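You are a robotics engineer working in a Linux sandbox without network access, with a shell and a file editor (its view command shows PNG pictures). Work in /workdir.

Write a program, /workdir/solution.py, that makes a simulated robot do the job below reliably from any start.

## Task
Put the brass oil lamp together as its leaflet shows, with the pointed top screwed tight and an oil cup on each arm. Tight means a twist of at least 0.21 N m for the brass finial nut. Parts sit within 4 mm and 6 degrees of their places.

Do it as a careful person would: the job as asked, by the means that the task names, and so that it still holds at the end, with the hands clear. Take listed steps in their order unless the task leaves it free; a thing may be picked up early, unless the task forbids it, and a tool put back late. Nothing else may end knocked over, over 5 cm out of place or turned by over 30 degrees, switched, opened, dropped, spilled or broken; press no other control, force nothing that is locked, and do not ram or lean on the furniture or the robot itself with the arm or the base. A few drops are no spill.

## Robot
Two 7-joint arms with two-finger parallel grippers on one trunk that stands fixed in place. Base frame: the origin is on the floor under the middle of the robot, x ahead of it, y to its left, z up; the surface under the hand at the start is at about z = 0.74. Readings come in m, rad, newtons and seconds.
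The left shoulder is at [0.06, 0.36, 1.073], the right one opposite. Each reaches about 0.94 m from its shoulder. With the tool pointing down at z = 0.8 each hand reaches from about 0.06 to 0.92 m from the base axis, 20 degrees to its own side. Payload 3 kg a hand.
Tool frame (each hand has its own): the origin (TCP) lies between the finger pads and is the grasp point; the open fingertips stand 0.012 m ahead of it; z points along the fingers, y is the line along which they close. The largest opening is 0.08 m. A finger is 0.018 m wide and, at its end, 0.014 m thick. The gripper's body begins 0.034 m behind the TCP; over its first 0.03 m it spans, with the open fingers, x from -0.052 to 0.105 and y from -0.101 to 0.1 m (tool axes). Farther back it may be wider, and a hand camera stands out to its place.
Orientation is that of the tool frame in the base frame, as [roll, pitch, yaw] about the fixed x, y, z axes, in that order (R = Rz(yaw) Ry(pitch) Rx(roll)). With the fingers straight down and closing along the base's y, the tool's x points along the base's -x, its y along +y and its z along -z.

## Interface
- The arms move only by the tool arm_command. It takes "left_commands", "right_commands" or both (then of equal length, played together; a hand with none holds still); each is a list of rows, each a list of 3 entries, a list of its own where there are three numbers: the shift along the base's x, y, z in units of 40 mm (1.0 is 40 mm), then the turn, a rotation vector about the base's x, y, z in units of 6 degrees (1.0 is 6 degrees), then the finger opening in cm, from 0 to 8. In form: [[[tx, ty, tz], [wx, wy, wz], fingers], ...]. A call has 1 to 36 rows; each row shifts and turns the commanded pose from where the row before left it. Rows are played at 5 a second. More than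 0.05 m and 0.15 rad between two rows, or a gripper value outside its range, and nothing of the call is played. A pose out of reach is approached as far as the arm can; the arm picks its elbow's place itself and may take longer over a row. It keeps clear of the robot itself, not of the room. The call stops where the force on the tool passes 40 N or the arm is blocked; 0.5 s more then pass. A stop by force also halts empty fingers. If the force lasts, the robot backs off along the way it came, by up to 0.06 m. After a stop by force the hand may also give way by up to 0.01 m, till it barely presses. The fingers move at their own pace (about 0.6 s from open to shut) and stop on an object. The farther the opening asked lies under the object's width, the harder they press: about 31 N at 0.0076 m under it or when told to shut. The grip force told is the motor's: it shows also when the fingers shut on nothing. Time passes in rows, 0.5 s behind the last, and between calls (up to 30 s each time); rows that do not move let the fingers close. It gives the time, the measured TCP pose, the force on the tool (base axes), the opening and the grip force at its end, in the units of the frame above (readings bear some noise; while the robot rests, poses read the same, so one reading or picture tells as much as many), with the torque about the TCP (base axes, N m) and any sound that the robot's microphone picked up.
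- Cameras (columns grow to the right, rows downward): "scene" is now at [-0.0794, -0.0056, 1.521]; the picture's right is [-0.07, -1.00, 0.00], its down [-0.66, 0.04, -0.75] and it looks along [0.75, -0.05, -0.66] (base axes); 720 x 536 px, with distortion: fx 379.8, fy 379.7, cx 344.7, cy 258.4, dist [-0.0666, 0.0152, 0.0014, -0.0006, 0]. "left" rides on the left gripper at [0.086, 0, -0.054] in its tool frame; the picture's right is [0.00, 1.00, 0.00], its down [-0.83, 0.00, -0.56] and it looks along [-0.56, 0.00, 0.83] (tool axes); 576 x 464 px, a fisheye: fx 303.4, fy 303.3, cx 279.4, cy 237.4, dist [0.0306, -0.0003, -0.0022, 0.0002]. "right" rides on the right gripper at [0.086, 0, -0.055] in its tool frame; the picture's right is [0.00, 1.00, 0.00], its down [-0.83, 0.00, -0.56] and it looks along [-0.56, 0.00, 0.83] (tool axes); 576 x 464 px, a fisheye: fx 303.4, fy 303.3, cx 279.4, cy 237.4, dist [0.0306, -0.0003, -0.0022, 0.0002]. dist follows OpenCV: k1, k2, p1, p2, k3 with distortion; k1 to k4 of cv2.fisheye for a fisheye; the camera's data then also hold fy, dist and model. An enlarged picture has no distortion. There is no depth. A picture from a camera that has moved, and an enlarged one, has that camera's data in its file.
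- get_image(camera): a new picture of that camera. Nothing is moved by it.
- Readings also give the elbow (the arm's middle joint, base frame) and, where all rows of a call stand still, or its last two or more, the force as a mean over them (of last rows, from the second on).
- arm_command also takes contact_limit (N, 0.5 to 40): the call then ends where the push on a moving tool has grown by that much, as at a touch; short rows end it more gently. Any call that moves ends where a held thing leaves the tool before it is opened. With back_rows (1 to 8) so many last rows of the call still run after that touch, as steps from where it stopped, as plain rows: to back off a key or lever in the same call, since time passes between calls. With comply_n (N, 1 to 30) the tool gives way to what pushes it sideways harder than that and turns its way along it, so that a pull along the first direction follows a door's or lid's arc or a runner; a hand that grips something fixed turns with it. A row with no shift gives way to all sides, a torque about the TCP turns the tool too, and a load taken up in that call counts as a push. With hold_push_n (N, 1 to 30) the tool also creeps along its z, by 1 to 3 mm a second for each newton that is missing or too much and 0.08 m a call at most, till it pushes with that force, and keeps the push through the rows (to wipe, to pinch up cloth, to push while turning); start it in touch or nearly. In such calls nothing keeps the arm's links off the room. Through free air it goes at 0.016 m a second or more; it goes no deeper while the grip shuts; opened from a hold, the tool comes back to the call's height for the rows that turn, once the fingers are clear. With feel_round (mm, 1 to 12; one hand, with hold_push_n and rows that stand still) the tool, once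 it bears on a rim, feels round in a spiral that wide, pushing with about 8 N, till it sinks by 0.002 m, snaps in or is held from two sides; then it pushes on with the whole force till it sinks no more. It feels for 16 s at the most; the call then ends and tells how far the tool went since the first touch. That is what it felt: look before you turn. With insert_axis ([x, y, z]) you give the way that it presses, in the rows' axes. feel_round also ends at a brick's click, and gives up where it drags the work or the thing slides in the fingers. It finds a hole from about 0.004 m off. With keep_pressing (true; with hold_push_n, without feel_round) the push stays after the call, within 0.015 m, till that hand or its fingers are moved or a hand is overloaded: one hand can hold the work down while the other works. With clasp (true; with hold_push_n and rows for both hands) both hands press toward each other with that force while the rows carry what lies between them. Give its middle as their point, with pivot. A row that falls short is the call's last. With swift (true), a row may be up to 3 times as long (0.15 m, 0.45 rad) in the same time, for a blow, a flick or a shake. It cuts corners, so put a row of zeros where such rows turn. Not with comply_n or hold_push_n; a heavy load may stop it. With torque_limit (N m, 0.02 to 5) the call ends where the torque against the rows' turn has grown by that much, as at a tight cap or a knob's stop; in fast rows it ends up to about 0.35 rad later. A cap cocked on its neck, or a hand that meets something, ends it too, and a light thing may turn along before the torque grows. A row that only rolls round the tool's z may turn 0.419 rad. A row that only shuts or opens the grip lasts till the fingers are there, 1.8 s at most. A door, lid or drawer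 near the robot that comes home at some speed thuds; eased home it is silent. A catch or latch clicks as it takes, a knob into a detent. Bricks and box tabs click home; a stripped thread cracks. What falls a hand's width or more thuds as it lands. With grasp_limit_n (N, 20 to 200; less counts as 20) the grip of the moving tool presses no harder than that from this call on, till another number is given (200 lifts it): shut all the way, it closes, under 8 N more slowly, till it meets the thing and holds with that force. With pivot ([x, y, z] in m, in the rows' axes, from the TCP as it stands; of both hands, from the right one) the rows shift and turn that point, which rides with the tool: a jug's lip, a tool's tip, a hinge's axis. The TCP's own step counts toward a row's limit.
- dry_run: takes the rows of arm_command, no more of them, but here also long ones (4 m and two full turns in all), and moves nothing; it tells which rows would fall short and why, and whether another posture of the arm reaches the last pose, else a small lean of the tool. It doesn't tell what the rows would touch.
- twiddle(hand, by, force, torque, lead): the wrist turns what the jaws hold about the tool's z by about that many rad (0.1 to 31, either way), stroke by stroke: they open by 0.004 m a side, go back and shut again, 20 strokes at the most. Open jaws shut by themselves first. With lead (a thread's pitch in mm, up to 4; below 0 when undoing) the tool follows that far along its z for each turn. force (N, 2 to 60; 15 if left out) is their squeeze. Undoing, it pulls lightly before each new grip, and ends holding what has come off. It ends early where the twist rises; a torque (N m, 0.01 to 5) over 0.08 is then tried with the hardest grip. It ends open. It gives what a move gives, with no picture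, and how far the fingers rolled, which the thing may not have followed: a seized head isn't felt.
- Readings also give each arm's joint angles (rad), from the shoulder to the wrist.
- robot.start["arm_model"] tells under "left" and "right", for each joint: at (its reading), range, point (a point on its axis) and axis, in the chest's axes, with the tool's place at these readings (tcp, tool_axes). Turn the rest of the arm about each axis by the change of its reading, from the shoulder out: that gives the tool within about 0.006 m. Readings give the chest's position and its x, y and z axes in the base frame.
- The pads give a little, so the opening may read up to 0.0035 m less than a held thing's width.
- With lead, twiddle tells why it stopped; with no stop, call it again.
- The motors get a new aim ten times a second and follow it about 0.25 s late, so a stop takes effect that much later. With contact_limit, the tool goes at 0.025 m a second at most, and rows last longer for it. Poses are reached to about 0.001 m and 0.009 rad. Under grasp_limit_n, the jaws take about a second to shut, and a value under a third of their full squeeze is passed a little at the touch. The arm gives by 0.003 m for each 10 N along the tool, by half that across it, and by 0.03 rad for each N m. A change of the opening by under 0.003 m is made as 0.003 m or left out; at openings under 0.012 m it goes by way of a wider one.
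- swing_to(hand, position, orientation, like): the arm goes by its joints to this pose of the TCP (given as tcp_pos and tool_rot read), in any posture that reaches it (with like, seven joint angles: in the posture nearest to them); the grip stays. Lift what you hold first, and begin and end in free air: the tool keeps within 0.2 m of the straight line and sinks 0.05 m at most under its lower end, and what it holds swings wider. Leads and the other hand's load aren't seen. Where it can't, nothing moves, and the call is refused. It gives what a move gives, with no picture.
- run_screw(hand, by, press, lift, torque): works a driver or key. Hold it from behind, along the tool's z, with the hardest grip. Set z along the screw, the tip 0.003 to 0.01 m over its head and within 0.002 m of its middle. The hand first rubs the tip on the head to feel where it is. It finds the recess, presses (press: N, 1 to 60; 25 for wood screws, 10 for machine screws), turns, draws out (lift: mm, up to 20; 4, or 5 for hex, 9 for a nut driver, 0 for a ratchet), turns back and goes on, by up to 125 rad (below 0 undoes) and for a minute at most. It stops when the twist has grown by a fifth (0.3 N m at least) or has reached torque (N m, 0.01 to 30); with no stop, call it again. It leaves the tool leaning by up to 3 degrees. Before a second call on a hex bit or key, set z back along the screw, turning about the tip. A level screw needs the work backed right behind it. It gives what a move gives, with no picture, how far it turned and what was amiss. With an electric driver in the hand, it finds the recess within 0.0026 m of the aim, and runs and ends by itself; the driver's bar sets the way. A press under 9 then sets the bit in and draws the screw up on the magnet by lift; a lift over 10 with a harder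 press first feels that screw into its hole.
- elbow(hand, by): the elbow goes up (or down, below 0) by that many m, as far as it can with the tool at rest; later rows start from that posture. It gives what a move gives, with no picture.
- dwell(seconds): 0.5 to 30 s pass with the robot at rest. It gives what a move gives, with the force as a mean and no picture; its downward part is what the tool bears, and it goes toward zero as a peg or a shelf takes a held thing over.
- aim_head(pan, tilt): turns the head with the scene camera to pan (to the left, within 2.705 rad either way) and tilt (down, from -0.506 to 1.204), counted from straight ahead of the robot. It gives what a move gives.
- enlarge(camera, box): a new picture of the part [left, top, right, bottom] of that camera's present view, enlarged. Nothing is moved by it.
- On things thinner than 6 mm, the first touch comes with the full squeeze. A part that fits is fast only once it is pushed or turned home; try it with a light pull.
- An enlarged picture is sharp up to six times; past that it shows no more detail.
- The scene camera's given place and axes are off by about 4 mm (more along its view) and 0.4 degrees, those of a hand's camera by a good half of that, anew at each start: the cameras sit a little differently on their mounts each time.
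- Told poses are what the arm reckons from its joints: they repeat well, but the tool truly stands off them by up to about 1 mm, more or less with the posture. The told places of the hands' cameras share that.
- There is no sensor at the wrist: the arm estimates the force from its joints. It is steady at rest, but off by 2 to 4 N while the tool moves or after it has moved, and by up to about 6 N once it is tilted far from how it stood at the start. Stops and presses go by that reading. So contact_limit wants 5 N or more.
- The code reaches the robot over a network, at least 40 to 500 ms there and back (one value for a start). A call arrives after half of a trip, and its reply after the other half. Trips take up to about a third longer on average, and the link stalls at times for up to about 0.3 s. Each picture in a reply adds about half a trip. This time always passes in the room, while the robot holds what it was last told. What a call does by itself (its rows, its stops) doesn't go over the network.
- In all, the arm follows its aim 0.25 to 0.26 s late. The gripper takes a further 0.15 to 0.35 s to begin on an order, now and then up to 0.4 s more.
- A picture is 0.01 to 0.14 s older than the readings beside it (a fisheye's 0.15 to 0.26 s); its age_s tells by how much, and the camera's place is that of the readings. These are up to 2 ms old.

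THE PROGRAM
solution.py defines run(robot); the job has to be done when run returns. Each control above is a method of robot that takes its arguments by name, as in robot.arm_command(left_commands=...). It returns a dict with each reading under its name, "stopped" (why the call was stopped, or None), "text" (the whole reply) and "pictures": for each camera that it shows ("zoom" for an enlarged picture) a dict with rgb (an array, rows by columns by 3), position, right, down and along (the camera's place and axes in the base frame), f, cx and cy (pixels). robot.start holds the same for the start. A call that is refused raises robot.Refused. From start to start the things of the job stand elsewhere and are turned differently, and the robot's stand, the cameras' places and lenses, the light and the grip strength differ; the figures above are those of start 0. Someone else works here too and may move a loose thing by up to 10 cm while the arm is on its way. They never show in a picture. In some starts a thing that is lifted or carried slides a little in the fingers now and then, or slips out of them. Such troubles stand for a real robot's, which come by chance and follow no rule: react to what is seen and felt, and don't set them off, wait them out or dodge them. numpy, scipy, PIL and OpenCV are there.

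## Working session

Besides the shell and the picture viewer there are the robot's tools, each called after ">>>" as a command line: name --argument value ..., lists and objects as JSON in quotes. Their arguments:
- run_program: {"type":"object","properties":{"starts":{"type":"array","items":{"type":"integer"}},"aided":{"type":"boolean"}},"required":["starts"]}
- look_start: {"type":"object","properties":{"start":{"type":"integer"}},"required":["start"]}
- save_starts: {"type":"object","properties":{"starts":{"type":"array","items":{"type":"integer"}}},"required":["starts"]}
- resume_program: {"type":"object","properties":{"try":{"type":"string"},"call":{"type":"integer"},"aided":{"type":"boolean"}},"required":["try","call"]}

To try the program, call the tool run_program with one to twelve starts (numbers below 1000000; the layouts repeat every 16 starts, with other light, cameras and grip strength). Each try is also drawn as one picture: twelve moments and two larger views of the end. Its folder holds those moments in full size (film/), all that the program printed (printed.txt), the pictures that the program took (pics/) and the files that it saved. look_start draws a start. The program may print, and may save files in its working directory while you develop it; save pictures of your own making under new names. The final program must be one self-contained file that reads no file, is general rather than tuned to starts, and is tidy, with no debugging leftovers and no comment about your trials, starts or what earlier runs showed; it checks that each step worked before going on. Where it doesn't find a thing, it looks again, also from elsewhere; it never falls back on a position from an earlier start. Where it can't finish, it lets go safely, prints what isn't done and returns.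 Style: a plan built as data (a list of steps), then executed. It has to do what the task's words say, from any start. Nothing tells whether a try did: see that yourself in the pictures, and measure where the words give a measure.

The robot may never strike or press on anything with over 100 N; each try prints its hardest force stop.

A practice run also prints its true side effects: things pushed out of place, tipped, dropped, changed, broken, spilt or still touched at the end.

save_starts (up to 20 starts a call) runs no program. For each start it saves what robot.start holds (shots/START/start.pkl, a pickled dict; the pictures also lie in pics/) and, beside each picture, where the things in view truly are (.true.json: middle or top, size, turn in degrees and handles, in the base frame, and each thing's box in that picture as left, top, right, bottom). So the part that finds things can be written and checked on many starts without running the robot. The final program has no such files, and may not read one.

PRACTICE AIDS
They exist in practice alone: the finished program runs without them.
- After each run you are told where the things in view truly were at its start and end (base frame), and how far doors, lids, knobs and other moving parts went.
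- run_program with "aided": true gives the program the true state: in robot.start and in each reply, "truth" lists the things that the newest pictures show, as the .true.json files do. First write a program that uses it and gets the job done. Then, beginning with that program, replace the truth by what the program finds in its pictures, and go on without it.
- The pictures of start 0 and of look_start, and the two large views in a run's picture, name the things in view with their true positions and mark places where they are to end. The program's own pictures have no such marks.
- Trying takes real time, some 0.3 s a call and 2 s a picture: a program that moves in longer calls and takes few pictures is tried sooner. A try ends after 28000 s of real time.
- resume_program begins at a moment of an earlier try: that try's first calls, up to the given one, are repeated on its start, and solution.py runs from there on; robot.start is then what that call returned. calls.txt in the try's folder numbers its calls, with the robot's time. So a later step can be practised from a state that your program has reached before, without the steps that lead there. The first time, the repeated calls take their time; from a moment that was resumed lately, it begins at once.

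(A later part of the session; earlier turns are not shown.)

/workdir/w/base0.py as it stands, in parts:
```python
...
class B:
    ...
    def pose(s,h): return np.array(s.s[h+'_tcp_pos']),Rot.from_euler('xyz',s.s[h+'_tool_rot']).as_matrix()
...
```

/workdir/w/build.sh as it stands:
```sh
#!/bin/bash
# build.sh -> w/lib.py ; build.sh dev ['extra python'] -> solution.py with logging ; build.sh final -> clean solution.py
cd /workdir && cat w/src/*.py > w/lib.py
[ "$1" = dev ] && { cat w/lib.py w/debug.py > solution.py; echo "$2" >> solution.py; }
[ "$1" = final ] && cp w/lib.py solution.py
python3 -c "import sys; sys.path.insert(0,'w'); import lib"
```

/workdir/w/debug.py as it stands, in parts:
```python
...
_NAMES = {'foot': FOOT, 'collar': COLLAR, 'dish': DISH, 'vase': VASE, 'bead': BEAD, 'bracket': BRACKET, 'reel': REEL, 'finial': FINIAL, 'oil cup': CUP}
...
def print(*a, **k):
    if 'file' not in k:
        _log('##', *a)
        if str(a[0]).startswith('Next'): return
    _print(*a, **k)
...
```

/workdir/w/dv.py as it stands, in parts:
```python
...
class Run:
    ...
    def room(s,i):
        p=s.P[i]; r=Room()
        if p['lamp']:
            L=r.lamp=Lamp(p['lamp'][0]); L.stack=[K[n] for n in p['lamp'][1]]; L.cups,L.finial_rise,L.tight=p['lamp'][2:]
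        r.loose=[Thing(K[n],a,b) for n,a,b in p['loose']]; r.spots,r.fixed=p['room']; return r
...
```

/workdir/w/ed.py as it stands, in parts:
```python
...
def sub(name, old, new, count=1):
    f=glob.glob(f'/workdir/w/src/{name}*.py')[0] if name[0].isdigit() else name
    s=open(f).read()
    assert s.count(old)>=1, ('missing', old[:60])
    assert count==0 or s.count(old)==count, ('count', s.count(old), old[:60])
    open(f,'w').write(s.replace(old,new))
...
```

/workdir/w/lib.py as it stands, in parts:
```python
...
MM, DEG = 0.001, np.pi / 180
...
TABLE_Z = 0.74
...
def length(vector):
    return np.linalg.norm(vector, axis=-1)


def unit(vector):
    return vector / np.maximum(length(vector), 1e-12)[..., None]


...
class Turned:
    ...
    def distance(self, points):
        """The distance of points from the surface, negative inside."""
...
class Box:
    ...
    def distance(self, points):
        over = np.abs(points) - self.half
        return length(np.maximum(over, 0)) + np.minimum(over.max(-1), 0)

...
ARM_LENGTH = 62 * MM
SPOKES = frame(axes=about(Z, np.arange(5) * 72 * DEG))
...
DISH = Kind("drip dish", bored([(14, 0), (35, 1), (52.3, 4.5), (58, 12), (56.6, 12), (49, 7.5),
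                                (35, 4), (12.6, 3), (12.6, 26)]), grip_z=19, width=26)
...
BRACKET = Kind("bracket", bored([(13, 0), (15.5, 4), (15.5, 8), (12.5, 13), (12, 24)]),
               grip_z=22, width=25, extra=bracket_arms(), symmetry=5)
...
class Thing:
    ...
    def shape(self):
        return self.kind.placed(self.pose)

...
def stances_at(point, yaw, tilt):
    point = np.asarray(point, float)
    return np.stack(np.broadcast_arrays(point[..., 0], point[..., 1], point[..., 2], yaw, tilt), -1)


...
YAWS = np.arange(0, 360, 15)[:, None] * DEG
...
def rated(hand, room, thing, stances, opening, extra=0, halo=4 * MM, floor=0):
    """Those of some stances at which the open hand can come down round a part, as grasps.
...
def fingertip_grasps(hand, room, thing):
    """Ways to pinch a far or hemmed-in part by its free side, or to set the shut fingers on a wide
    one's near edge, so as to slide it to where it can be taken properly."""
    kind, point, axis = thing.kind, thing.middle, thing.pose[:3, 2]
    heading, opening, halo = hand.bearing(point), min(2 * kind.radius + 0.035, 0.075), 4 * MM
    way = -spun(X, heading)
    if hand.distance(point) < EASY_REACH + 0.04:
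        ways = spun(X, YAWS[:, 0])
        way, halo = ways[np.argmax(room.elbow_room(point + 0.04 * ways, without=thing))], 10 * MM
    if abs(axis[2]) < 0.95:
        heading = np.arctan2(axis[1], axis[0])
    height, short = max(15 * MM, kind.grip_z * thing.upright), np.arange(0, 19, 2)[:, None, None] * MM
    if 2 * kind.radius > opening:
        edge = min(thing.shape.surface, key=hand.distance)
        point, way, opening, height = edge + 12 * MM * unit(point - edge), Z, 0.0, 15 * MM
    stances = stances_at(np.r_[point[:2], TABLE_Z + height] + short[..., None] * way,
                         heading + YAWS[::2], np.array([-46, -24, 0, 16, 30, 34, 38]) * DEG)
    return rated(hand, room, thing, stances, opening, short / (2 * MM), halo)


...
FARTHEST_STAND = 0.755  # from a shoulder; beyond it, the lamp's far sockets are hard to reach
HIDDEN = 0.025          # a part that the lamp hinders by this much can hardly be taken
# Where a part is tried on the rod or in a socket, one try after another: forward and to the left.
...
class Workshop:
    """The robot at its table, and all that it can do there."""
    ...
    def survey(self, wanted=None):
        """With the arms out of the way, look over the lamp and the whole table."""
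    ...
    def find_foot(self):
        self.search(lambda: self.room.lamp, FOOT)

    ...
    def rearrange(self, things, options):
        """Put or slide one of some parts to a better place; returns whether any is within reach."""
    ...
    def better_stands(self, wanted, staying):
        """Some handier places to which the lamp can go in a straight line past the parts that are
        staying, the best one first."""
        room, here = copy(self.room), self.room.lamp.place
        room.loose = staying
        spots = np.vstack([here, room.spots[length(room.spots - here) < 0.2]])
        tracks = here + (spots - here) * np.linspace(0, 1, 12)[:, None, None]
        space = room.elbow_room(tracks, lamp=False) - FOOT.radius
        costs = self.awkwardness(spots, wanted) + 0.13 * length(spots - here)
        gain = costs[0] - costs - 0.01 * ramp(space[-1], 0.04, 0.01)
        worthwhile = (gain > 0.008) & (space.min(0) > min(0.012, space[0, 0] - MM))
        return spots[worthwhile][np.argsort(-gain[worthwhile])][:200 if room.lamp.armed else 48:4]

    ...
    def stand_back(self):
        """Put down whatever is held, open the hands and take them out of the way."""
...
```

View /workdir/w/a.png

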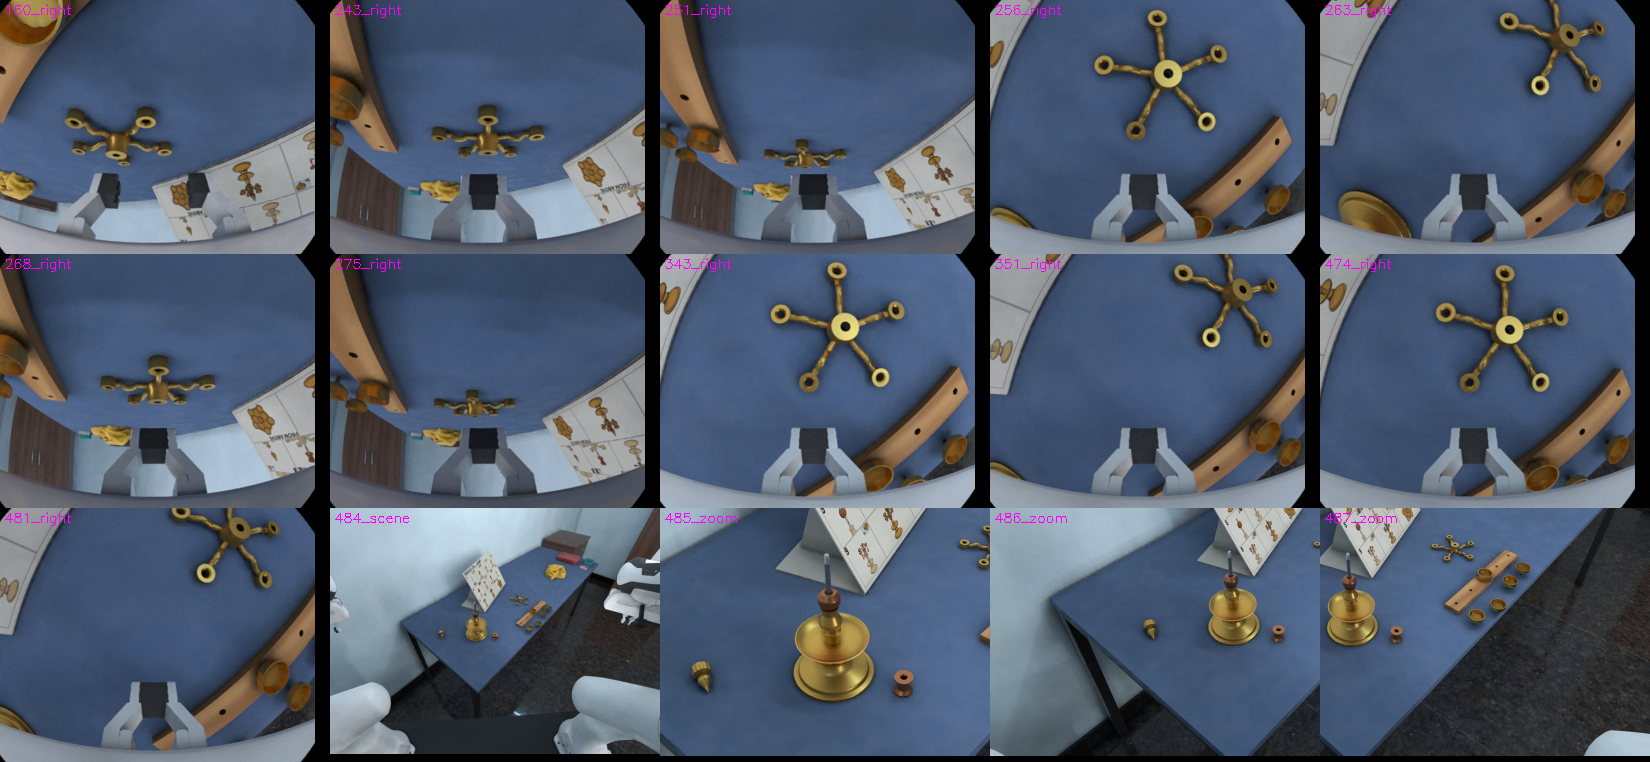

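```bash
cd /workdir/w; sed -n 60,271p src/20*
```

```text
        b = outward ** 2 * np.sum(start[..., :2] * way[..., :2], -1) + level * climb
        c = outward ** 2 * np.sum(start[..., :2] ** 2, -1) - level ** 2
        share = (np.sqrt(np.maximum(b * b - a * c, 0)) * [[[1]], [[-1]]] - b) / a
        hit = start + share[..., None] * way
        flat = np.stack([length(hit[..., :2]), hit[..., 2]], -1) - self.outline
        on_side = length(flat) + length(flat - self.sides) < length(self.sides) + 1e-7
        return np.any(on_side & (share > 0) & (share < 1), (0, 2))

    def edges(self, eye, spacing):
        """Rows of point, tangent, normal and 1 on a contour (0 on a crease) as seen from eye."""
        reach, bearing = np.hypot(eye[0], eye[1]), np.arctan2(eye[1], eye[0])
        rows = []
        for start, side, before, after in zip(self.outline, self.sides,
                                              np.roll(self.normals, 1, 0), self.normals):
            (r, z), angle = start, ring(start[0], spacing)
            sight = np.c_[reach * np.cos(angle - bearing) - r, np.full(len(angle), eye[2] - z)]
            first, second = sight @ before > 0, sight @ after > 0
            contour = (first != second) & (before[0] * after[1] > before[1] * after[0])
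            keep = contour | (first & second & (before @ after < np.cos(40 * DEG)))
            rows.append(np.c_[spun(start, angle), spun(X, angle + np.pi / 2),
                              spun(unit(before + after), angle), contour][keep])
            grazing = after[0] * r - after[1] * (eye[2] - z)
            if abs(grazing) < after[0] * reach:
                line = start + spread(side, spacing)
                half = np.full(len(line), np.arccos(grazing / (after[0] * reach)))
                for angle in (bearing - half, bearing + half):
                    rows.append(np.c_[spun(line, angle), spun(unit(side), angle),
                                      spun(after, angle), np.ones(len(line))])
        return np.vstack(rows)


class Box:
    """A box about the origin; its half sizes are given in mm."""

    def __init__(self, *half):
        self.half = np.array(half) * MM
        self.surface = grid(*[(-1, 1)] * 3) * self.half

    def distance(self, points):
        over = np.abs(points) - self.half
        return length(np.maximum(over, 0)) + np.minimum(over.max(-1), 0)

    def blocks(self, points, eye):
        shares = (self.half * [[[1]], [[-1]]] - points) / (eye - points + 1e-12)
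        lens = 1 - 15 * MM / length(eye - points)
        return np.maximum(shares.min(0).max(1), 0) < np.minimum(shares.max(0).min(1), lens)


class Shape:
    """A rigid body made of pieces, each with its pose in the body."""

    def __init__(self, pieces):
        self.pieces = list(pieces)

    def placed(self, pose):
        return Shape((piece, pose @ at) for piece, at in self.pieces)

    def __add__(self, other):
        return Shape(self.pieces + other.pieces)

    @property
    def surface(self):
        return np.vstack([np.zeros((0, 3))] + [carry(at, piece.surface) for piece, at in self.pieces])

    def distance(self, points):
        return np.min([piece.distance(carry(inverse(at), points)) for piece, at in self.pieces], 0)

    def blocks(self, points, eye):
        hidden = np.zeros(len(points), bool)
        for piece, at in self.pieces:
            back = inverse(at)
            hidden[~hidden] = piece.blocks(carry(back, points[~hidden]), carry(back, eye))
        return hidden


class Kind(Shape):
    """One sort of part. Upright, it is gripped with the pads' middle at grip_z mm; they then
    bear on it at bearing_z mm, where it is width mm wide."""

    def __init__(self, name, body, grip_z, width, bearing_z=None, extra=(), symmetry=0,
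                 reversible=False):
        super().__init__([(body, frame())] + list(extra))
        self.name, self.body, self.metal, self.height = name, body, body.metal, body.height
        self.grip_z, self.width, self.bearing_z = grip_z * MM, width * MM, (bearing_z or grip_z) * MM
        widest = body.outline[body.outline[:, 0] == body.radius, 1].mean()
        self.lying_grip_z = np.clip(widest, 13 * MM, self.height - 6 * MM)
        self.symmetry, self.reversible = symmetry, reversible
        self.radius = max(piece.radius + length(at[:2, 3]) for piece, at in self.pieces)
        self.middle = Z * self.height / 2
        self.rests = self._rests(body) if self.radius < 40 * MM else [frame()]

    @property
    def propped(self):
        """Poses between those of its rests, in which a small part may lean on something."""
        tilts = np.arange(24, 90 if self.reversible else 140, 26) * DEG
        resting = np.arccos([rest[2, 2] for rest in self.rests])
        turns = [about(Y, tilt) for tilt in tilts if np.abs(resting - tilt).min() > 12 * DEG]
        return [frame([-(axes @ self.middle)[0], 0, -np.min(self.surface @ axes[2])], axes)
                for axes in turns if len(self.rests) > 1]

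    def _rests(self, body):
        """The poses in which the part can lie on a table at the origin, upright first."""
        rows, columns = np.nonzero(body.field <= 0)
        mass_centre = np.array([0, np.average(rows, weights=columns) * body.CELL + body.corner[1]])
        hull = ConvexHull(np.vstack([body.outline, body.outline * [-1, 1]]))
        rests = [frame()]
        for ends, (across, up, offset) in zip(hull.points[hull.simplices], hull.equations):
            tilt = np.arctan2(abs(across), -up)
            span = np.sort((ends - mass_centre) @ [-up, across])
            steady = span[0] < -1.5 * MM and span[1] > 1.5 * MM
            repeated = across < -1e-6 or tilt < DEG or (self.reversible and tilt > 91 * DEG)
            if steady and not repeated:
                axes = about(Y, tilt)
                rests.append(frame([-(axes @ self.middle)[0], 0, -offset], axes))
        return rests


def bored(outline, metal="brass", countersunk=False):
    """A turned part with the bore for the rod, which is always countersunk below."""
    top = outline[-1][1]
    mouth = [(6.2, top), (4.5, top - 1.7)] if countersunk else [(4.5, top)]
    return Turned([(4.5, 1.7), (6.2, 0)] + outline + mouth, metal)


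def bracket_arms():
    """The five curved arms of the bracket and the sockets at their ends."""
    socket = Turned([(4, 0), (9, 0), (9, 12), (5.7, 12), (4, 10.3)])
    bends = np.array([(15, 0, 6), (27, 0, 6), (38, 0, 11.5), (47, 0, 6), (53, 0, 6)], float)
    arm = [(socket, frame(X * ARM_LENGTH))]
    for start, end in zip(bends, bends[1:]):
        span = length(end - start)
        arm.append((Turned([(0, 0), (3, 0), (3, span), (0, span)], "wire"),
                    frame(start * MM, rot(between(Z, end - start)))))
    return [(piece, spoke @ at) for spoke in SPOKES for piece, at in arm]


ARM_LENGTH = 62 * MM
SPOKES = frame(axes=about(Z, np.arange(5) * 72 * DEG))
THREAD_PITCH_MM = 1.25
ROD = Turned([(0, 42), (4, 42), (4, 237), (3, 238), (0, 238)], "steel")
FOOT = Kind("foot", Turned([(0, 0), (66, 0), (66, 4), (60, 6), (58, 11), (50, 16.5), (36, 22),
                            (27, 28), (22, 36), (26, 38), (26, 42), (0, 42)]),
            grip_z=215, width=8, extra=[(ROD, frame())])
COLLAR = Kind("bell collar", bored([(23, 0), (23, 4), (14.8, 11.2), (13.8, 14), (12, 26)]),
              grip_z=27, width=27, bearing_z=15)
DISH = Kind("drip dish", bored([(14, 0), (35, 1), (52.3, 4.5), (58, 12), (56.6, 12), (49, 7.5),
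                                (35, 4), (12.6, 3), (12.6, 26)]), grip_z=19, width=26)
VASE = Kind("vase stem", bored([(16, 0), (16, 3), (11, 6.7), (14.5, 10.5), (17.3, 14.8), (18.5, 20),
                                (17.6, 24.5), (14.5, 30.5), (11.7, 36), (10.3, 42), (10, 46),
                                (14, 48), (14, 50)]), grip_z=46, width=28, bearing_z=48)
BEAD = Kind("ball bead", bored([(11, 0), (16.3, 6.5), (17, 9), (17, 17), (16.3, 19.5), (11, 26)],
                               "copper", True), grip_z=15, width=34, bearing_z=13.5,
            reversible=True)
BRACKET = Kind("bracket", bored([(13, 0), (15.5, 4), (15.5, 8), (12.5, 13), (12, 24)]),
               grip_z=22, width=25, extra=bracket_arms(), symmetry=5)
REEL = Kind("reel stem", bored([(15, 0), (15, 3), (9.5, 8), (9.5, 24), (15, 29), (15, 32)],
                               "copper", True), grip_z=27, width=30, reversible=True)
FINIAL = Kind("finial", Turned([(0, 14), (4.2, 14), (4.2, 1.7), (6, 0), (11.5, 0), (14.5, 3.5),
                                (15, 17), (13, 17.5), (7, 21), (10, 25.5), (11.2, 31), (9.5, 35),
                                (5.5, 41), (3.7, 45), (0.4, 52), (0, 52)]), grip_z=18, width=30)
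CUP = Kind("oil cup", Turned([(0, 0), (2.2, 0), (3.6, 2), (3.6, 11.6), (7.5, 11.8), (16.5, 17),
                              (20.5, 21), (21, 26), (21.2, 31.5), (19.2, 31.5), (18.5, 23),
                              (16, 19), (0, 19)]), grip_z=29, width=42, bearing_z=26)
KINDS = [FOOT, COLLAR, DISH, VASE, BEAD, BRACKET, REEL, FINIAL, CUP]


def hand_shape(gap):
    """The gripper and its camera in the tool frame, with the fingers a gap apart."""
    def box(centre, half, turn=(0, 0, 0)):
        return Box(*half), frame(np.array(centre) * MM, rot(np.array(turn) * DEG))

    pieces = [box((0, 0, -47), (21, 101, 13)), box((0, 0, -80), (32, 103, 20)),
              box((-41, 0, -66.5), (11, 16, 18.5)), box((50, 0, -79), (34, 10, 7), (0, -23, 0)),
              box((89.5, 0, -61), (11, 16, 11), (0, -34, 0))]
    for side in (-1, 1):
        inner = side * gap / 2 / MM
        pieces += [box((0, inner + side * 7.25, 3), (9, 7.25, 9)),
                   box((0, inner + side * 17.2, -14.5), (10.5, 3.5, 10.5), (side * 30, 0, 0)),
                   box((0, inner + side * 19, -29), (10.5, 7, 6))]
    return Shape(pieces)


@dataclass(eq=False)
class Thing:
    """A part somewhere in the room, and the share of its outline that was seen there."""

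    kind: Kind
    pose: np.ndarray
    support: float = 1.0

    @property
    def middle(self):
        return carry(self.pose, self.kind.middle)

    @property
    def shape(self):
        return self.kind.placed(self.pose)

    @property
    def upright(self):
        return self.pose[2, 2] > np.cos(12 * DEG)

    @property
    def as_laid_out(self):
        """Whether it rests as such a part does unless it has fallen."""
        return self.upright or self.kind is FINIAL


def combined(things):
    return sum((thing.shape for thing in things), Shape([]))
```

```bash
cd /workdir/w; cp -r src src_bak53; cat ed.py; python3 - <<'E'
from ed import sub
sub('70','''    """Ways to pinch a far or hemmed-in part by its free side, or to set the shut fingers on a wide
    one's near edge, so as to slide it to where it can be taken properly."""''',
'''    """Ways to pinch a far or hemmed-in part by its free side, so as to slide it to where it can be
    taken properly. The bracket is pinched by a socket; shut fingers are set inside the dish's rim."""''')
sub('70','''    height, short = max(15 * MM, kind.grip_z * thing.upright), np.arange(0, 19, 2)[:, None, None] * MM
    if 2 * kind.radius > opening:
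        edge = min(thing.shape.surface, key=hand.distance)
        point, way, opening, height = edge + 12 * MM * unit(point - edge), Z, 0.0, 15 * MM
    stances = stances_at(np.r_[point[:2], TABLE_Z + height] + short[..., None] * way,
                         heading + YAWS[::2], np.array([-46, -24, 0, 16, 30, 34, 38]) * DEG)
    return rated(hand, room, thing, stances, opening, short / (2 * MM), halo)
''','''    height, extra = max(15 * MM, kind.grip_z * thing.upright), np.arange(10)
    offsets = np.outer(extra, 2 * MM * way)
    if kind is BRACKET:
        offsets, opening, height = SPOKES[:, :3, 0] @ thing.pose[:3, :3].T * ARM_LENGTH, 0.04, 15 * MM
        extra = 4 * (1 - unit(offsets) @ way)
    elif kind is DISH:
        rim = (min(thing.shape.surface, key=hand.distance) - point) * [1, 1, 0]
        offsets, opening, height = rim - 12 * MM * unit(rim) + np.outer(extra, 2 * MM * Z), 0.0, 15 * MM
    stances = stances_at(np.r_[point[:2], TABLE_Z + height] + offsets[:, None, None],
                         heading + YAWS[::2], np.array([-46, -24, 0, 16, 30, 34, 38]) * DEG)
    return rated(hand, room, thing, stances, opening, extra[:, None, None], halo)
''')
sub('80','''        spots = np.vstack([here, room.spots[length(room.spots - here) < 0.2]])
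''','''        away = length(room.spots - here)
        spots = np.vstack([here, room.spots[(away > SHORTEST_SLIDE) & (away < 0.2)]])
''')
sub('80','''HIDDEN = 0.025 ''','''SHORTEST_SLIDE = 0.018  # a shorter move of the lamp may be lost in the play of arm and stem
HIDDEN = 0.025 ''')
E
cat gtest2.py; cat mk.sh
```

```text
import glob
def sub(name, old, new, count=1):
    f=glob.glob(f'/workdir/w/src/{name}*.py')[0] if name[0].isdigit() else name
    s=open(f).read()
    assert s.count(old)>=1, ('missing', old[:60])
    assert count==0 or s.count(old)==count, ('count', s.count(old), old[:60])
    open(f,'w').write(s.replace(old,new))
def between_(name, start, end, new):
    f=glob.glob(f'/workdir/w/src/{name}*.py')[0]
    s=open(f).read(); i=s.index(start); j=s.index(end,i+1) if end else len(s)
    open(f,'w').write(s[:i]+new+s[j:])

def _true(link, kind, near):
    T = [t for t in link.readings.get('truth', []) if any(k in t['name'] and v is kind for k, v in _NAMES.items())]
    if not T: return None
    t = min(T, key=lambda t: length(t['centre'] - near)); return [*t['centre'], t['tilt'], t['yaw']]
def _close(h, kind, mode):
    def rows(*o): return {h.name + '_commands': [[[0, 0, 0], [0, 0, 0], 100 * max(x, 0)] for x in o]}
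    if mode == 'A': r = h.link('arm_command', **rows(0, 0, 0))
    elif mode == 'B': r = h.link('arm_command', **rows(kind.width + .003, kind.width - .0005, kind.width - .004, 0, 0))
    else:
        h.link('arm_command', grasp_limit_n=20, **rows(0, 0)); r = h.link('arm_command', grasp_limit_n=200, **rows(0, 0))
    h.opening = 0.0
    return r['stopped']
def run(robot):
    import json
    shop = Workshop(robot); shop.find_foot(); room = shop.room; rng = np.random.default_rng(); out = open('g.txt', 'w'); n = Counter()
    for kind, visits, cycles in PLAN_G:
        for visit in range(visits):
            try:
                things = sorted([t for t in room.loose if t.kind is kind and t.upright], key=lambda t: t.middle[1])
                if not things: break
                thing = things[visit * len(things) // visits]
                options = [g for h in shop.hands for g in grasps(h, room, thing) if (abs(g.stance[4] - 32 * DEG) < DEG if kind is COLLAR else abs(g.stance[4]) < 25 * DEG)]
                if not options: continue
                chosen = min(options, key=lambda g: g.cost + rng.random() + 3 * g.hand.short_of(g.stance))
                g = shop.reach_for(chosen, grasps)
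                if not g: continue
                h = g.hand; centre = g.thing.middle
                for c in range(cycles):
                    off = np.array([rng.uniform(-4, 4), rng.uniform(-2.5, 2.5), rng.uniform(-2.5, 2.5)]) * MM * (c + visit > 0); dy = rng.uniform(-20, 20) * DEG * (c > 0)
                    off = np.array([rng.uniform(-6.5, 0), rng.uniform(-1.5, 1.5), rng.uniform(-1.5, 1.5)]) * MM
                    tr = _true(h.link, kind, centre); centre = np.r_[tr[:2], centre[2]]
                    dy = -((g.stance[3] / DEG - tr[4] + 22.5) % 45 - 22.5 + rng.uniform(-3, 3)) * DEG
                    mode = 'A' if c + visit == 0 else str(rng.choice(list(MODES)))
                    p = centre + about(Z, dy) @ (g.stance[:3] - g.thing.middle) + about(Z, g.stance[3] + dy) @ off
                    h.follow([stances_at(p, g.stance[3] + dy, g.stance[4])], .02)
                    before = _true(h.link, kind, centre); st = h.stance; t0 = h.link.readings['time_s']
                    stop = _close(h, kind, mode); gap, force = h.gap, float(h.reading('grip_force')); mid = _true(h.link, kind, centre); dt = h.link.readings['time_s'] - t0
                    h.open(g.opening)
                    after = _true(h.link, kind, centre)
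                    centre = np.r_[after[:2], centre[2]] if after else centre
                    print(json.dumps(dict(kind=kind.name, v=visit, c=c, mode=mode, off=list(off), st=list(st), before=before, mid=mid, after=after, gap=gap, force=force, stop=stop, dt=dt)), file=out, flush=True)
                    n[kind.name, mode, gap > .01] += 1
                    if gap < .01 or (after and (after[3] > 10 or length(after[:2] - g.thing.middle[:2]) > .012)): break
                h.move(backed_off(g.stance)); f = shop.look_about(h, centre, None)
            except Setback as e:
                with suppress(Setback): shop.stand_back(); shop.survey()
    print(sorted(n.items()))
#!/bin/bash
# mk.sh OUT seeds...
cd /workdir/w; o=$1; shift; echo "$@" | xargs -n 4 -P 2 python3 mock.py > /tmp/$o.txt 2>&1
```

```bash
cd /workdir/w; cat > dtest.py <<'E'

def _true(link, kind):
    T = [t for t in link.readings.get('truth', []) if any(k in t['name'] and v is kind for k, v in _NAMES.items())]
    return T and np.round([*T[0]['centre'], T[0]['tilt'], T[0]['yaw']], 3)
def run(robot):
    shop = Workshop(robot); shop.find_foot(); room = shop.room
    for kind in (BRACKET, BRACKET, DISH, DISH):
        try:
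            things = [t for t in room.loose if t.kind is kind]
            before = things[0].middle
            r = shop.rearrange(things, [])
            after = [t.middle for t in room.loose if t.kind is kind]
            print(kind.name, r, before, '->', after, 'true', _true(shop.link, kind), 'dist', [round(float(min(h.distance(p) for h in shop.hands)), 3) for p in [before] + after])
        except Setback as e:
            print('SETBACK', kind.name, e)
            with suppress(Setback): shop.stand_back(); shop.survey()
    shop.stand_back()
E
./build.sh dev "$(cat dtest.py)"
```

```text
(no output)
```

>>> run_program --starts '[7010,5039,5032,7027]' --aided true

```text
start 7010: the program ran to its end; ended at 134 s after 49 calls; force stops 0; side effects: none; picture: runs/053_start7010/film.png
truly, at the start (base frame, m): brass lamp foot middle [0.793, -0.156, 0.859], turned 135.0 degrees; brass bell collar middle [0.413, 0.009, 0.753], turned 126.0 degrees; brass drip dish middle [0.747, 0.081, 0.753], turned 55.0 degrees; brass vase stem middle [0.502, -0.103, 0.765], turned 166.0 degrees; copper ball bead middle [0.628, -0.185, 0.753], turned -16.0 degrees; five-armed brass bracket middle [0.918, -0.284, 0.752], turned 64.0 degrees; copper reel stem middle [0.604, -0.086, 0.756], turned 130.0 degrees; brass oil cup middle [0.78, -0.426, 0.755], turned -119.0 degrees; brass oil cup middle [0.686, -0.365, 0.755], turned 15.0 degrees; brass oil cup middle [0.814, -0.361, 0.758], turned -135.0 degrees; brass oil cup middle [0.648, -0.298, 0.755], turned -70.0 degrees; brass oil cup middle [0.838, -0.481, 0.755], turned 16.0 degrees; brass finial nut middle [0.638, 0.232, 0.752], turned 135.0 degrees; drilled cup rail middle [0.814, -0.361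, 0.747], turned -45.0 degrees
truly, at the end (base frame, m): brass lamp foot middle [0.793, -0.156, 0.859], turned 135.0 degrees; brass bell collar middle [0.413, 0.009, 0.753], turned 126.0 degrees; brass drip dish middle [0.804, 0.206, 0.753], turned 11.0 degrees; brass vase stem middle [0.502, -0.103, 0.765], turned 166.0 degrees; copper ball bead middle [0.628, -0.185, 0.753], turned -16.0 degrees; five-armed brass bracket middle [0.901, -0.309, 0.752], turned 65.0 degrees; copper reel stem middle [0.604, -0.086, 0.756], turned 130.0 degrees; brass oil cup middle [0.78, -0.426, 0.755], turned -119.0 degrees; brass oil cup middle [0.686, -0.365, 0.755], turned 15.0 degrees; brass oil cup middle [0.814, -0.361, 0.758], turned -135.0 degrees; brass oil cup middle [0.648, -0.298, 0.755], turned -70.0 degrees; brass oil cup middle [0.838, -0.481, 0.755], turned 16.0 degrees; brass finial nut middle [0.638, 0.232, 0.752], turned 135.0 degrees
bracket True [ 0.922 -0.284  0.752] -> [array([ 0.903, -0.29 ,  0.752])] true [ 0.899 -0.288  0.752  0.    65.   ] dist [0.865, 0.846]
bracket True [ 0.903 -0.29   0.752] -> [array([ 0.906, -0.311,  0.752])] true [ 0.901 -0.309  0.752  0.    65.   ] dist [0.846, 0.847]
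drip dish True [0.743 0.08  0.753] -> [array([0.76 , 0.149, 0.753])] true [ 0.76   0.149  0.753  0.    28.   ] dist [0.738, 0.731]
drip dish True [0.76  0.149 0.753] -> [array([0.804, 0.207, 0.753])] true [ 0.804  0.206  0.753  0.    11.   ] dist [0.731, 0.759]

start 5039: the program ran to its end; ended at 121 s after 49 calls; force stops 0; side effects: none; picture: runs/053_start5039/film.png
truly, at the start (base frame, m): brass lamp foot middle [0.744, -0.074, 0.859], turned 84.0 degrees; brass bell collar middle [0.686, 0.071, 0.753], turned 90.0 degrees; brass drip dish middle [0.891, 0.126, 0.753], turned -160.0 degrees; brass vase stem middle [0.591, 0.143, 0.765], turned 0.0 degrees; copper ball bead middle [0.724, 0.251, 0.753], turned -122.0 degrees; five-armed brass bracket middle [0.762, -0.342, 0.752], turned -173.0 degrees; copper reel stem middle [0.811, 0.284, 0.756], turned 12.0 degrees; brass oil cup middle [0.723, -0.194, 0.755], turned -157.0 degrees; brass oil cup middle [0.861, -0.227, 0.755], turned 175.0 degrees; brass oil cup middle [0.632, -0.224, 0.758], turned 179.0 degrees; brass oil cup middle [0.554, -0.085, 0.755], turned 27.0 degrees; brass oil cup middle [0.617, -0.441, 0.755], turned 86.0 degrees; brass finial nut middle [0.766, 0.089, 0.752], turned 117.0 degrees; drilled cup rail middle [0.632, -0.224, 0.747], turned -91.0 degrees
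truly, at the end (base frame, m): brass lamp foot middle [0.744, -0.074, 0.859], turned 84.0 degrees; brass bell collar middle [0.686, 0.071, 0.753], turned 90.0 degrees; brass drip dish middle [0.801, 0.188, 0.753], turned -154.0 degrees; brass vase stem middle [0.591, 0.143, 0.765], turned 0.0 degrees; copper ball bead middle [0.724, 0.251, 0.753], turned -122.0 degrees; five-armed brass bracket middle [0.756, -0.368, 0.752], turned -176.0 degrees; copper reel stem middle [0.811, 0.284, 0.756], turned 12.0 degrees; brass oil cup middle [0.723, -0.194, 0.755], turned -157.0 degrees; brass oil cup middle [0.861, -0.227, 0.755], turned 175.0 degrees; brass oil cup middle [0.632, -0.224, 0.758], turned 179.0 degrees; brass oil cup middle [0.554, -0.085, 0.755], turned 27.0 degrees; brass oil cup middle [0.617, -0.441, 0.755], turned 86.0 degrees; brass finial nut middle [0.766, 0.089, 0.752], turned 117.0 degrees
bracket True [ 0.763 -0.335  0.752] -> [array([ 0.76 , -0.353,  0.752])] true [   0.76    -0.359    0.752    0.    -176.   ] dist [0.704, 0.7]
bracket True [ 0.76  -0.353  0.752] -> [array([ 0.755, -0.362,  0.752])] true [   0.756   -0.368    0.752    0.    -176.   ] dist [0.7, 0.695]
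drip dish True [0.889 0.127 0.753] -> [array([0.823, 0.192, 0.753])] true [   0.824    0.191    0.753    0.    -157.   ] dist [0.861, 0.781]
drip dish True [0.823 0.192 0.753] -> [array([0.801, 0.189, 0.753])] true [   0.801    0.188    0.753    0.    -154.   ] dist [0.781, 0.76]

start 5032: the program ran to its end; ended at 149 s after 53 calls; force stops 0; side effects: none; picture: runs/053_start5032/film.png
truly, at the start (base frame, m): brass lamp foot middle [0.78, -0.029, 0.859], turned 96.0 degrees; brass bell collar middle [0.714, 0.295, 0.753], turned -7.0 degrees; brass drip dish middle [0.904, 0.14, 0.753], turned -168.0 degrees; brass vase stem middle [0.735, 0.194, 0.765], turned 124.0 degrees; copper ball bead middle [0.565, 0.163, 0.753], turned 61.0 degrees; five-armed brass bracket middle [0.754, -0.235, 0.752], turned 36.0 degrees; copper reel stem middle [0.539, -0.002, 0.756], turned -17.0 degrees; brass oil cup middle [0.78, -0.381, 0.755], turned -86.0 degrees; brass oil cup middle [0.633, 0.047, 0.755], turned -113.0 degrees; brass oil cup middle [0.558, -0.425, 0.755], turned 95.0 degrees; brass oil cup middle [0.582, -0.501, 0.755], turned 31.0 degrees; brass oil cup middle [0.688, -0.48, 0.755], turned 99.0 degrees; brass finial nut middle [0.763, 0.108, 0.752], turned -109.0 degrees; drilled cup rail middle [0.62, -0.281, 0.747], turned -90.0 degrees
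truly, at the end (base frame, m): brass lamp foot middle [0.78, -0.029, 0.859], turned 96.0 degrees; brass bell collar middle [0.714, 0.295, 0.753], turned -7.0 degrees; brass drip dish middle [0.852, 0.228, 0.753], turned -177.0 degrees; brass vase stem middle [0.735, 0.194, 0.765], turned 124.0 degrees; copper ball bead middle [0.565, 0.163, 0.753], turned 61.0 degrees; five-armed brass bracket middle [0.757, -0.236, 0.752], turned 20.0 degrees; copper reel stem middle [0.539, -0.002, 0.756], turned -17.0 degrees; brass oil cup middle [0.78, -0.381, 0.755], turned -86.0 degrees; brass oil cup middle [0.633, 0.047, 0.755], turned -113.0 degrees; brass oil cup middle [0.558, -0.425, 0.755], turned 95.0 degrees; brass oil cup middle [0.582, -0.501, 0.755], turned 31.0 degrees; brass oil cup middle [0.688, -0.48, 0.755], turned 99.0 degrees; brass finial nut middle [0.763, 0.108, 0.752], turned -109.0 degrees
bracket True [ 0.763 -0.238  0.752] -> [array([ 0.751, -0.262,  0.752])] true [ 0.747 -0.256  0.752  0.    34.   ] dist [0.714, 0.698]
bracket True [ 0.751 -0.262  0.752] -> [array([ 0.759, -0.242,  0.752])] true [ 0.757 -0.236  0.752  0.    20.   ] dist [0.698, 0.709]
drip dish True [0.902 0.144 0.753] -> [array([0.878, 0.208, 0.753])] true [   0.877    0.208    0.753    0.    -174.   ] dist [0.87, 0.832]
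drip dish True [0.878 0.208 0.753] -> [array([0.852, 0.228, 0.753])] true [   0.852    0.228    0.753    0.    -177.   ] dist [0.832, 0.803]

start 7027: the program ran to its end; ended at 114 s after 49 calls; force stops 0; side effects: none; picture: runs/053_start7027/film.png
truly, at the start (base frame, m): brass lamp foot middle [0.794, -0.062, 0.859], turned -174.0 degrees; brass bell collar middle [0.551, -0.005, 0.753], turned 16.0 degrees; brass drip dish middle [0.782, 0.113, 0.753], turned 60.0 degrees; brass vase stem middle [0.653, 0.259, 0.765], turned -46.0 degrees; copper ball bead middle [0.786, 0.25, 0.753], turned -13.0 degrees; five-armed brass bracket middle [0.845, -0.272, 0.752], turned 101.0 degrees; copper reel stem middle [0.622, 0.117, 0.756], turned 163.0 degrees; brass oil cup middle [0.556, -0.111, 0.755], turned -98.0 degrees; brass oil cup middle [0.669, -0.462, 0.755], turned 86.0 degrees; brass oil cup middle [0.631, 0.014, 0.755], turned 28.0 degrees; brass oil cup middle [0.553, -0.386, 0.755], turned -87.0 degrees; brass oil cup middle [0.548, -0.18, 0.755], turned 60.0 degrees; brass finial nut middle [0.654, 0.186, 0.752], turned 176.0 degrees; drilled cup rail middle [0.62, -0.231, 0.747], turned -90.0 degrees
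truly, at the end (base frame, m): brass lamp foot middle [0.794, -0.062, 0.859], turned -174.0 degrees; brass bell collar middle [0.551, -0.005, 0.753], turned 16.0 degrees; brass drip dish middle [0.783, 0.116, 0.753], turned 58.0 degrees; brass vase stem middle [0.653, 0.259, 0.765], turned -46.0 degrees; copper ball bead middle [0.786, 0.25, 0.753], turned -13.0 degrees; five-armed brass bracket middle [0.785, -0.278, 0.752], turned 114.0 degrees; copper reel stem middle [0.622, 0.117, 0.756], turned 163.0 degrees; brass oil cup middle [0.556, -0.111, 0.755], turned -98.0 degrees; brass oil cup middle [0.669, -0.462, 0.755], turned 86.0 degrees; brass oil cup middle [0.631, 0.014, 0.755], turned 28.0 degrees; brass oil cup middle [0.553, -0.386, 0.755], turned -87.0 degrees; brass oil cup middle [0.548, -0.18, 0.755], turned 60.0 degrees; brass finial nut middle [0.654, 0.186, 0.752], turned 176.0 degrees
bracket True [ 0.852 -0.271  0.752] -> [array([ 0.83 , -0.267,  0.752])] true [  0.825  -0.267   0.752   0.    104.   ] dist [0.797, 0.776]
bracket True [ 0.83  -0.267  0.752] -> [array([ 0.79 , -0.276,  0.752])] true [  0.785  -0.278   0.752   0.    114.   ] dist [0.776, 0.735]
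drip dish True [0.782 0.112 0.753] -> [array([0.801, 0.115, 0.753])] true [ 0.801  0.115  0.753  0.    59.   ] dist [0.763, 0.78]
drip dish True [0.801 0.115 0.753] -> [array([0.782, 0.116, 0.753])] true [ 0.783  0.116  0.753  0.    58.   ] dist [0.78, 0.762]
```

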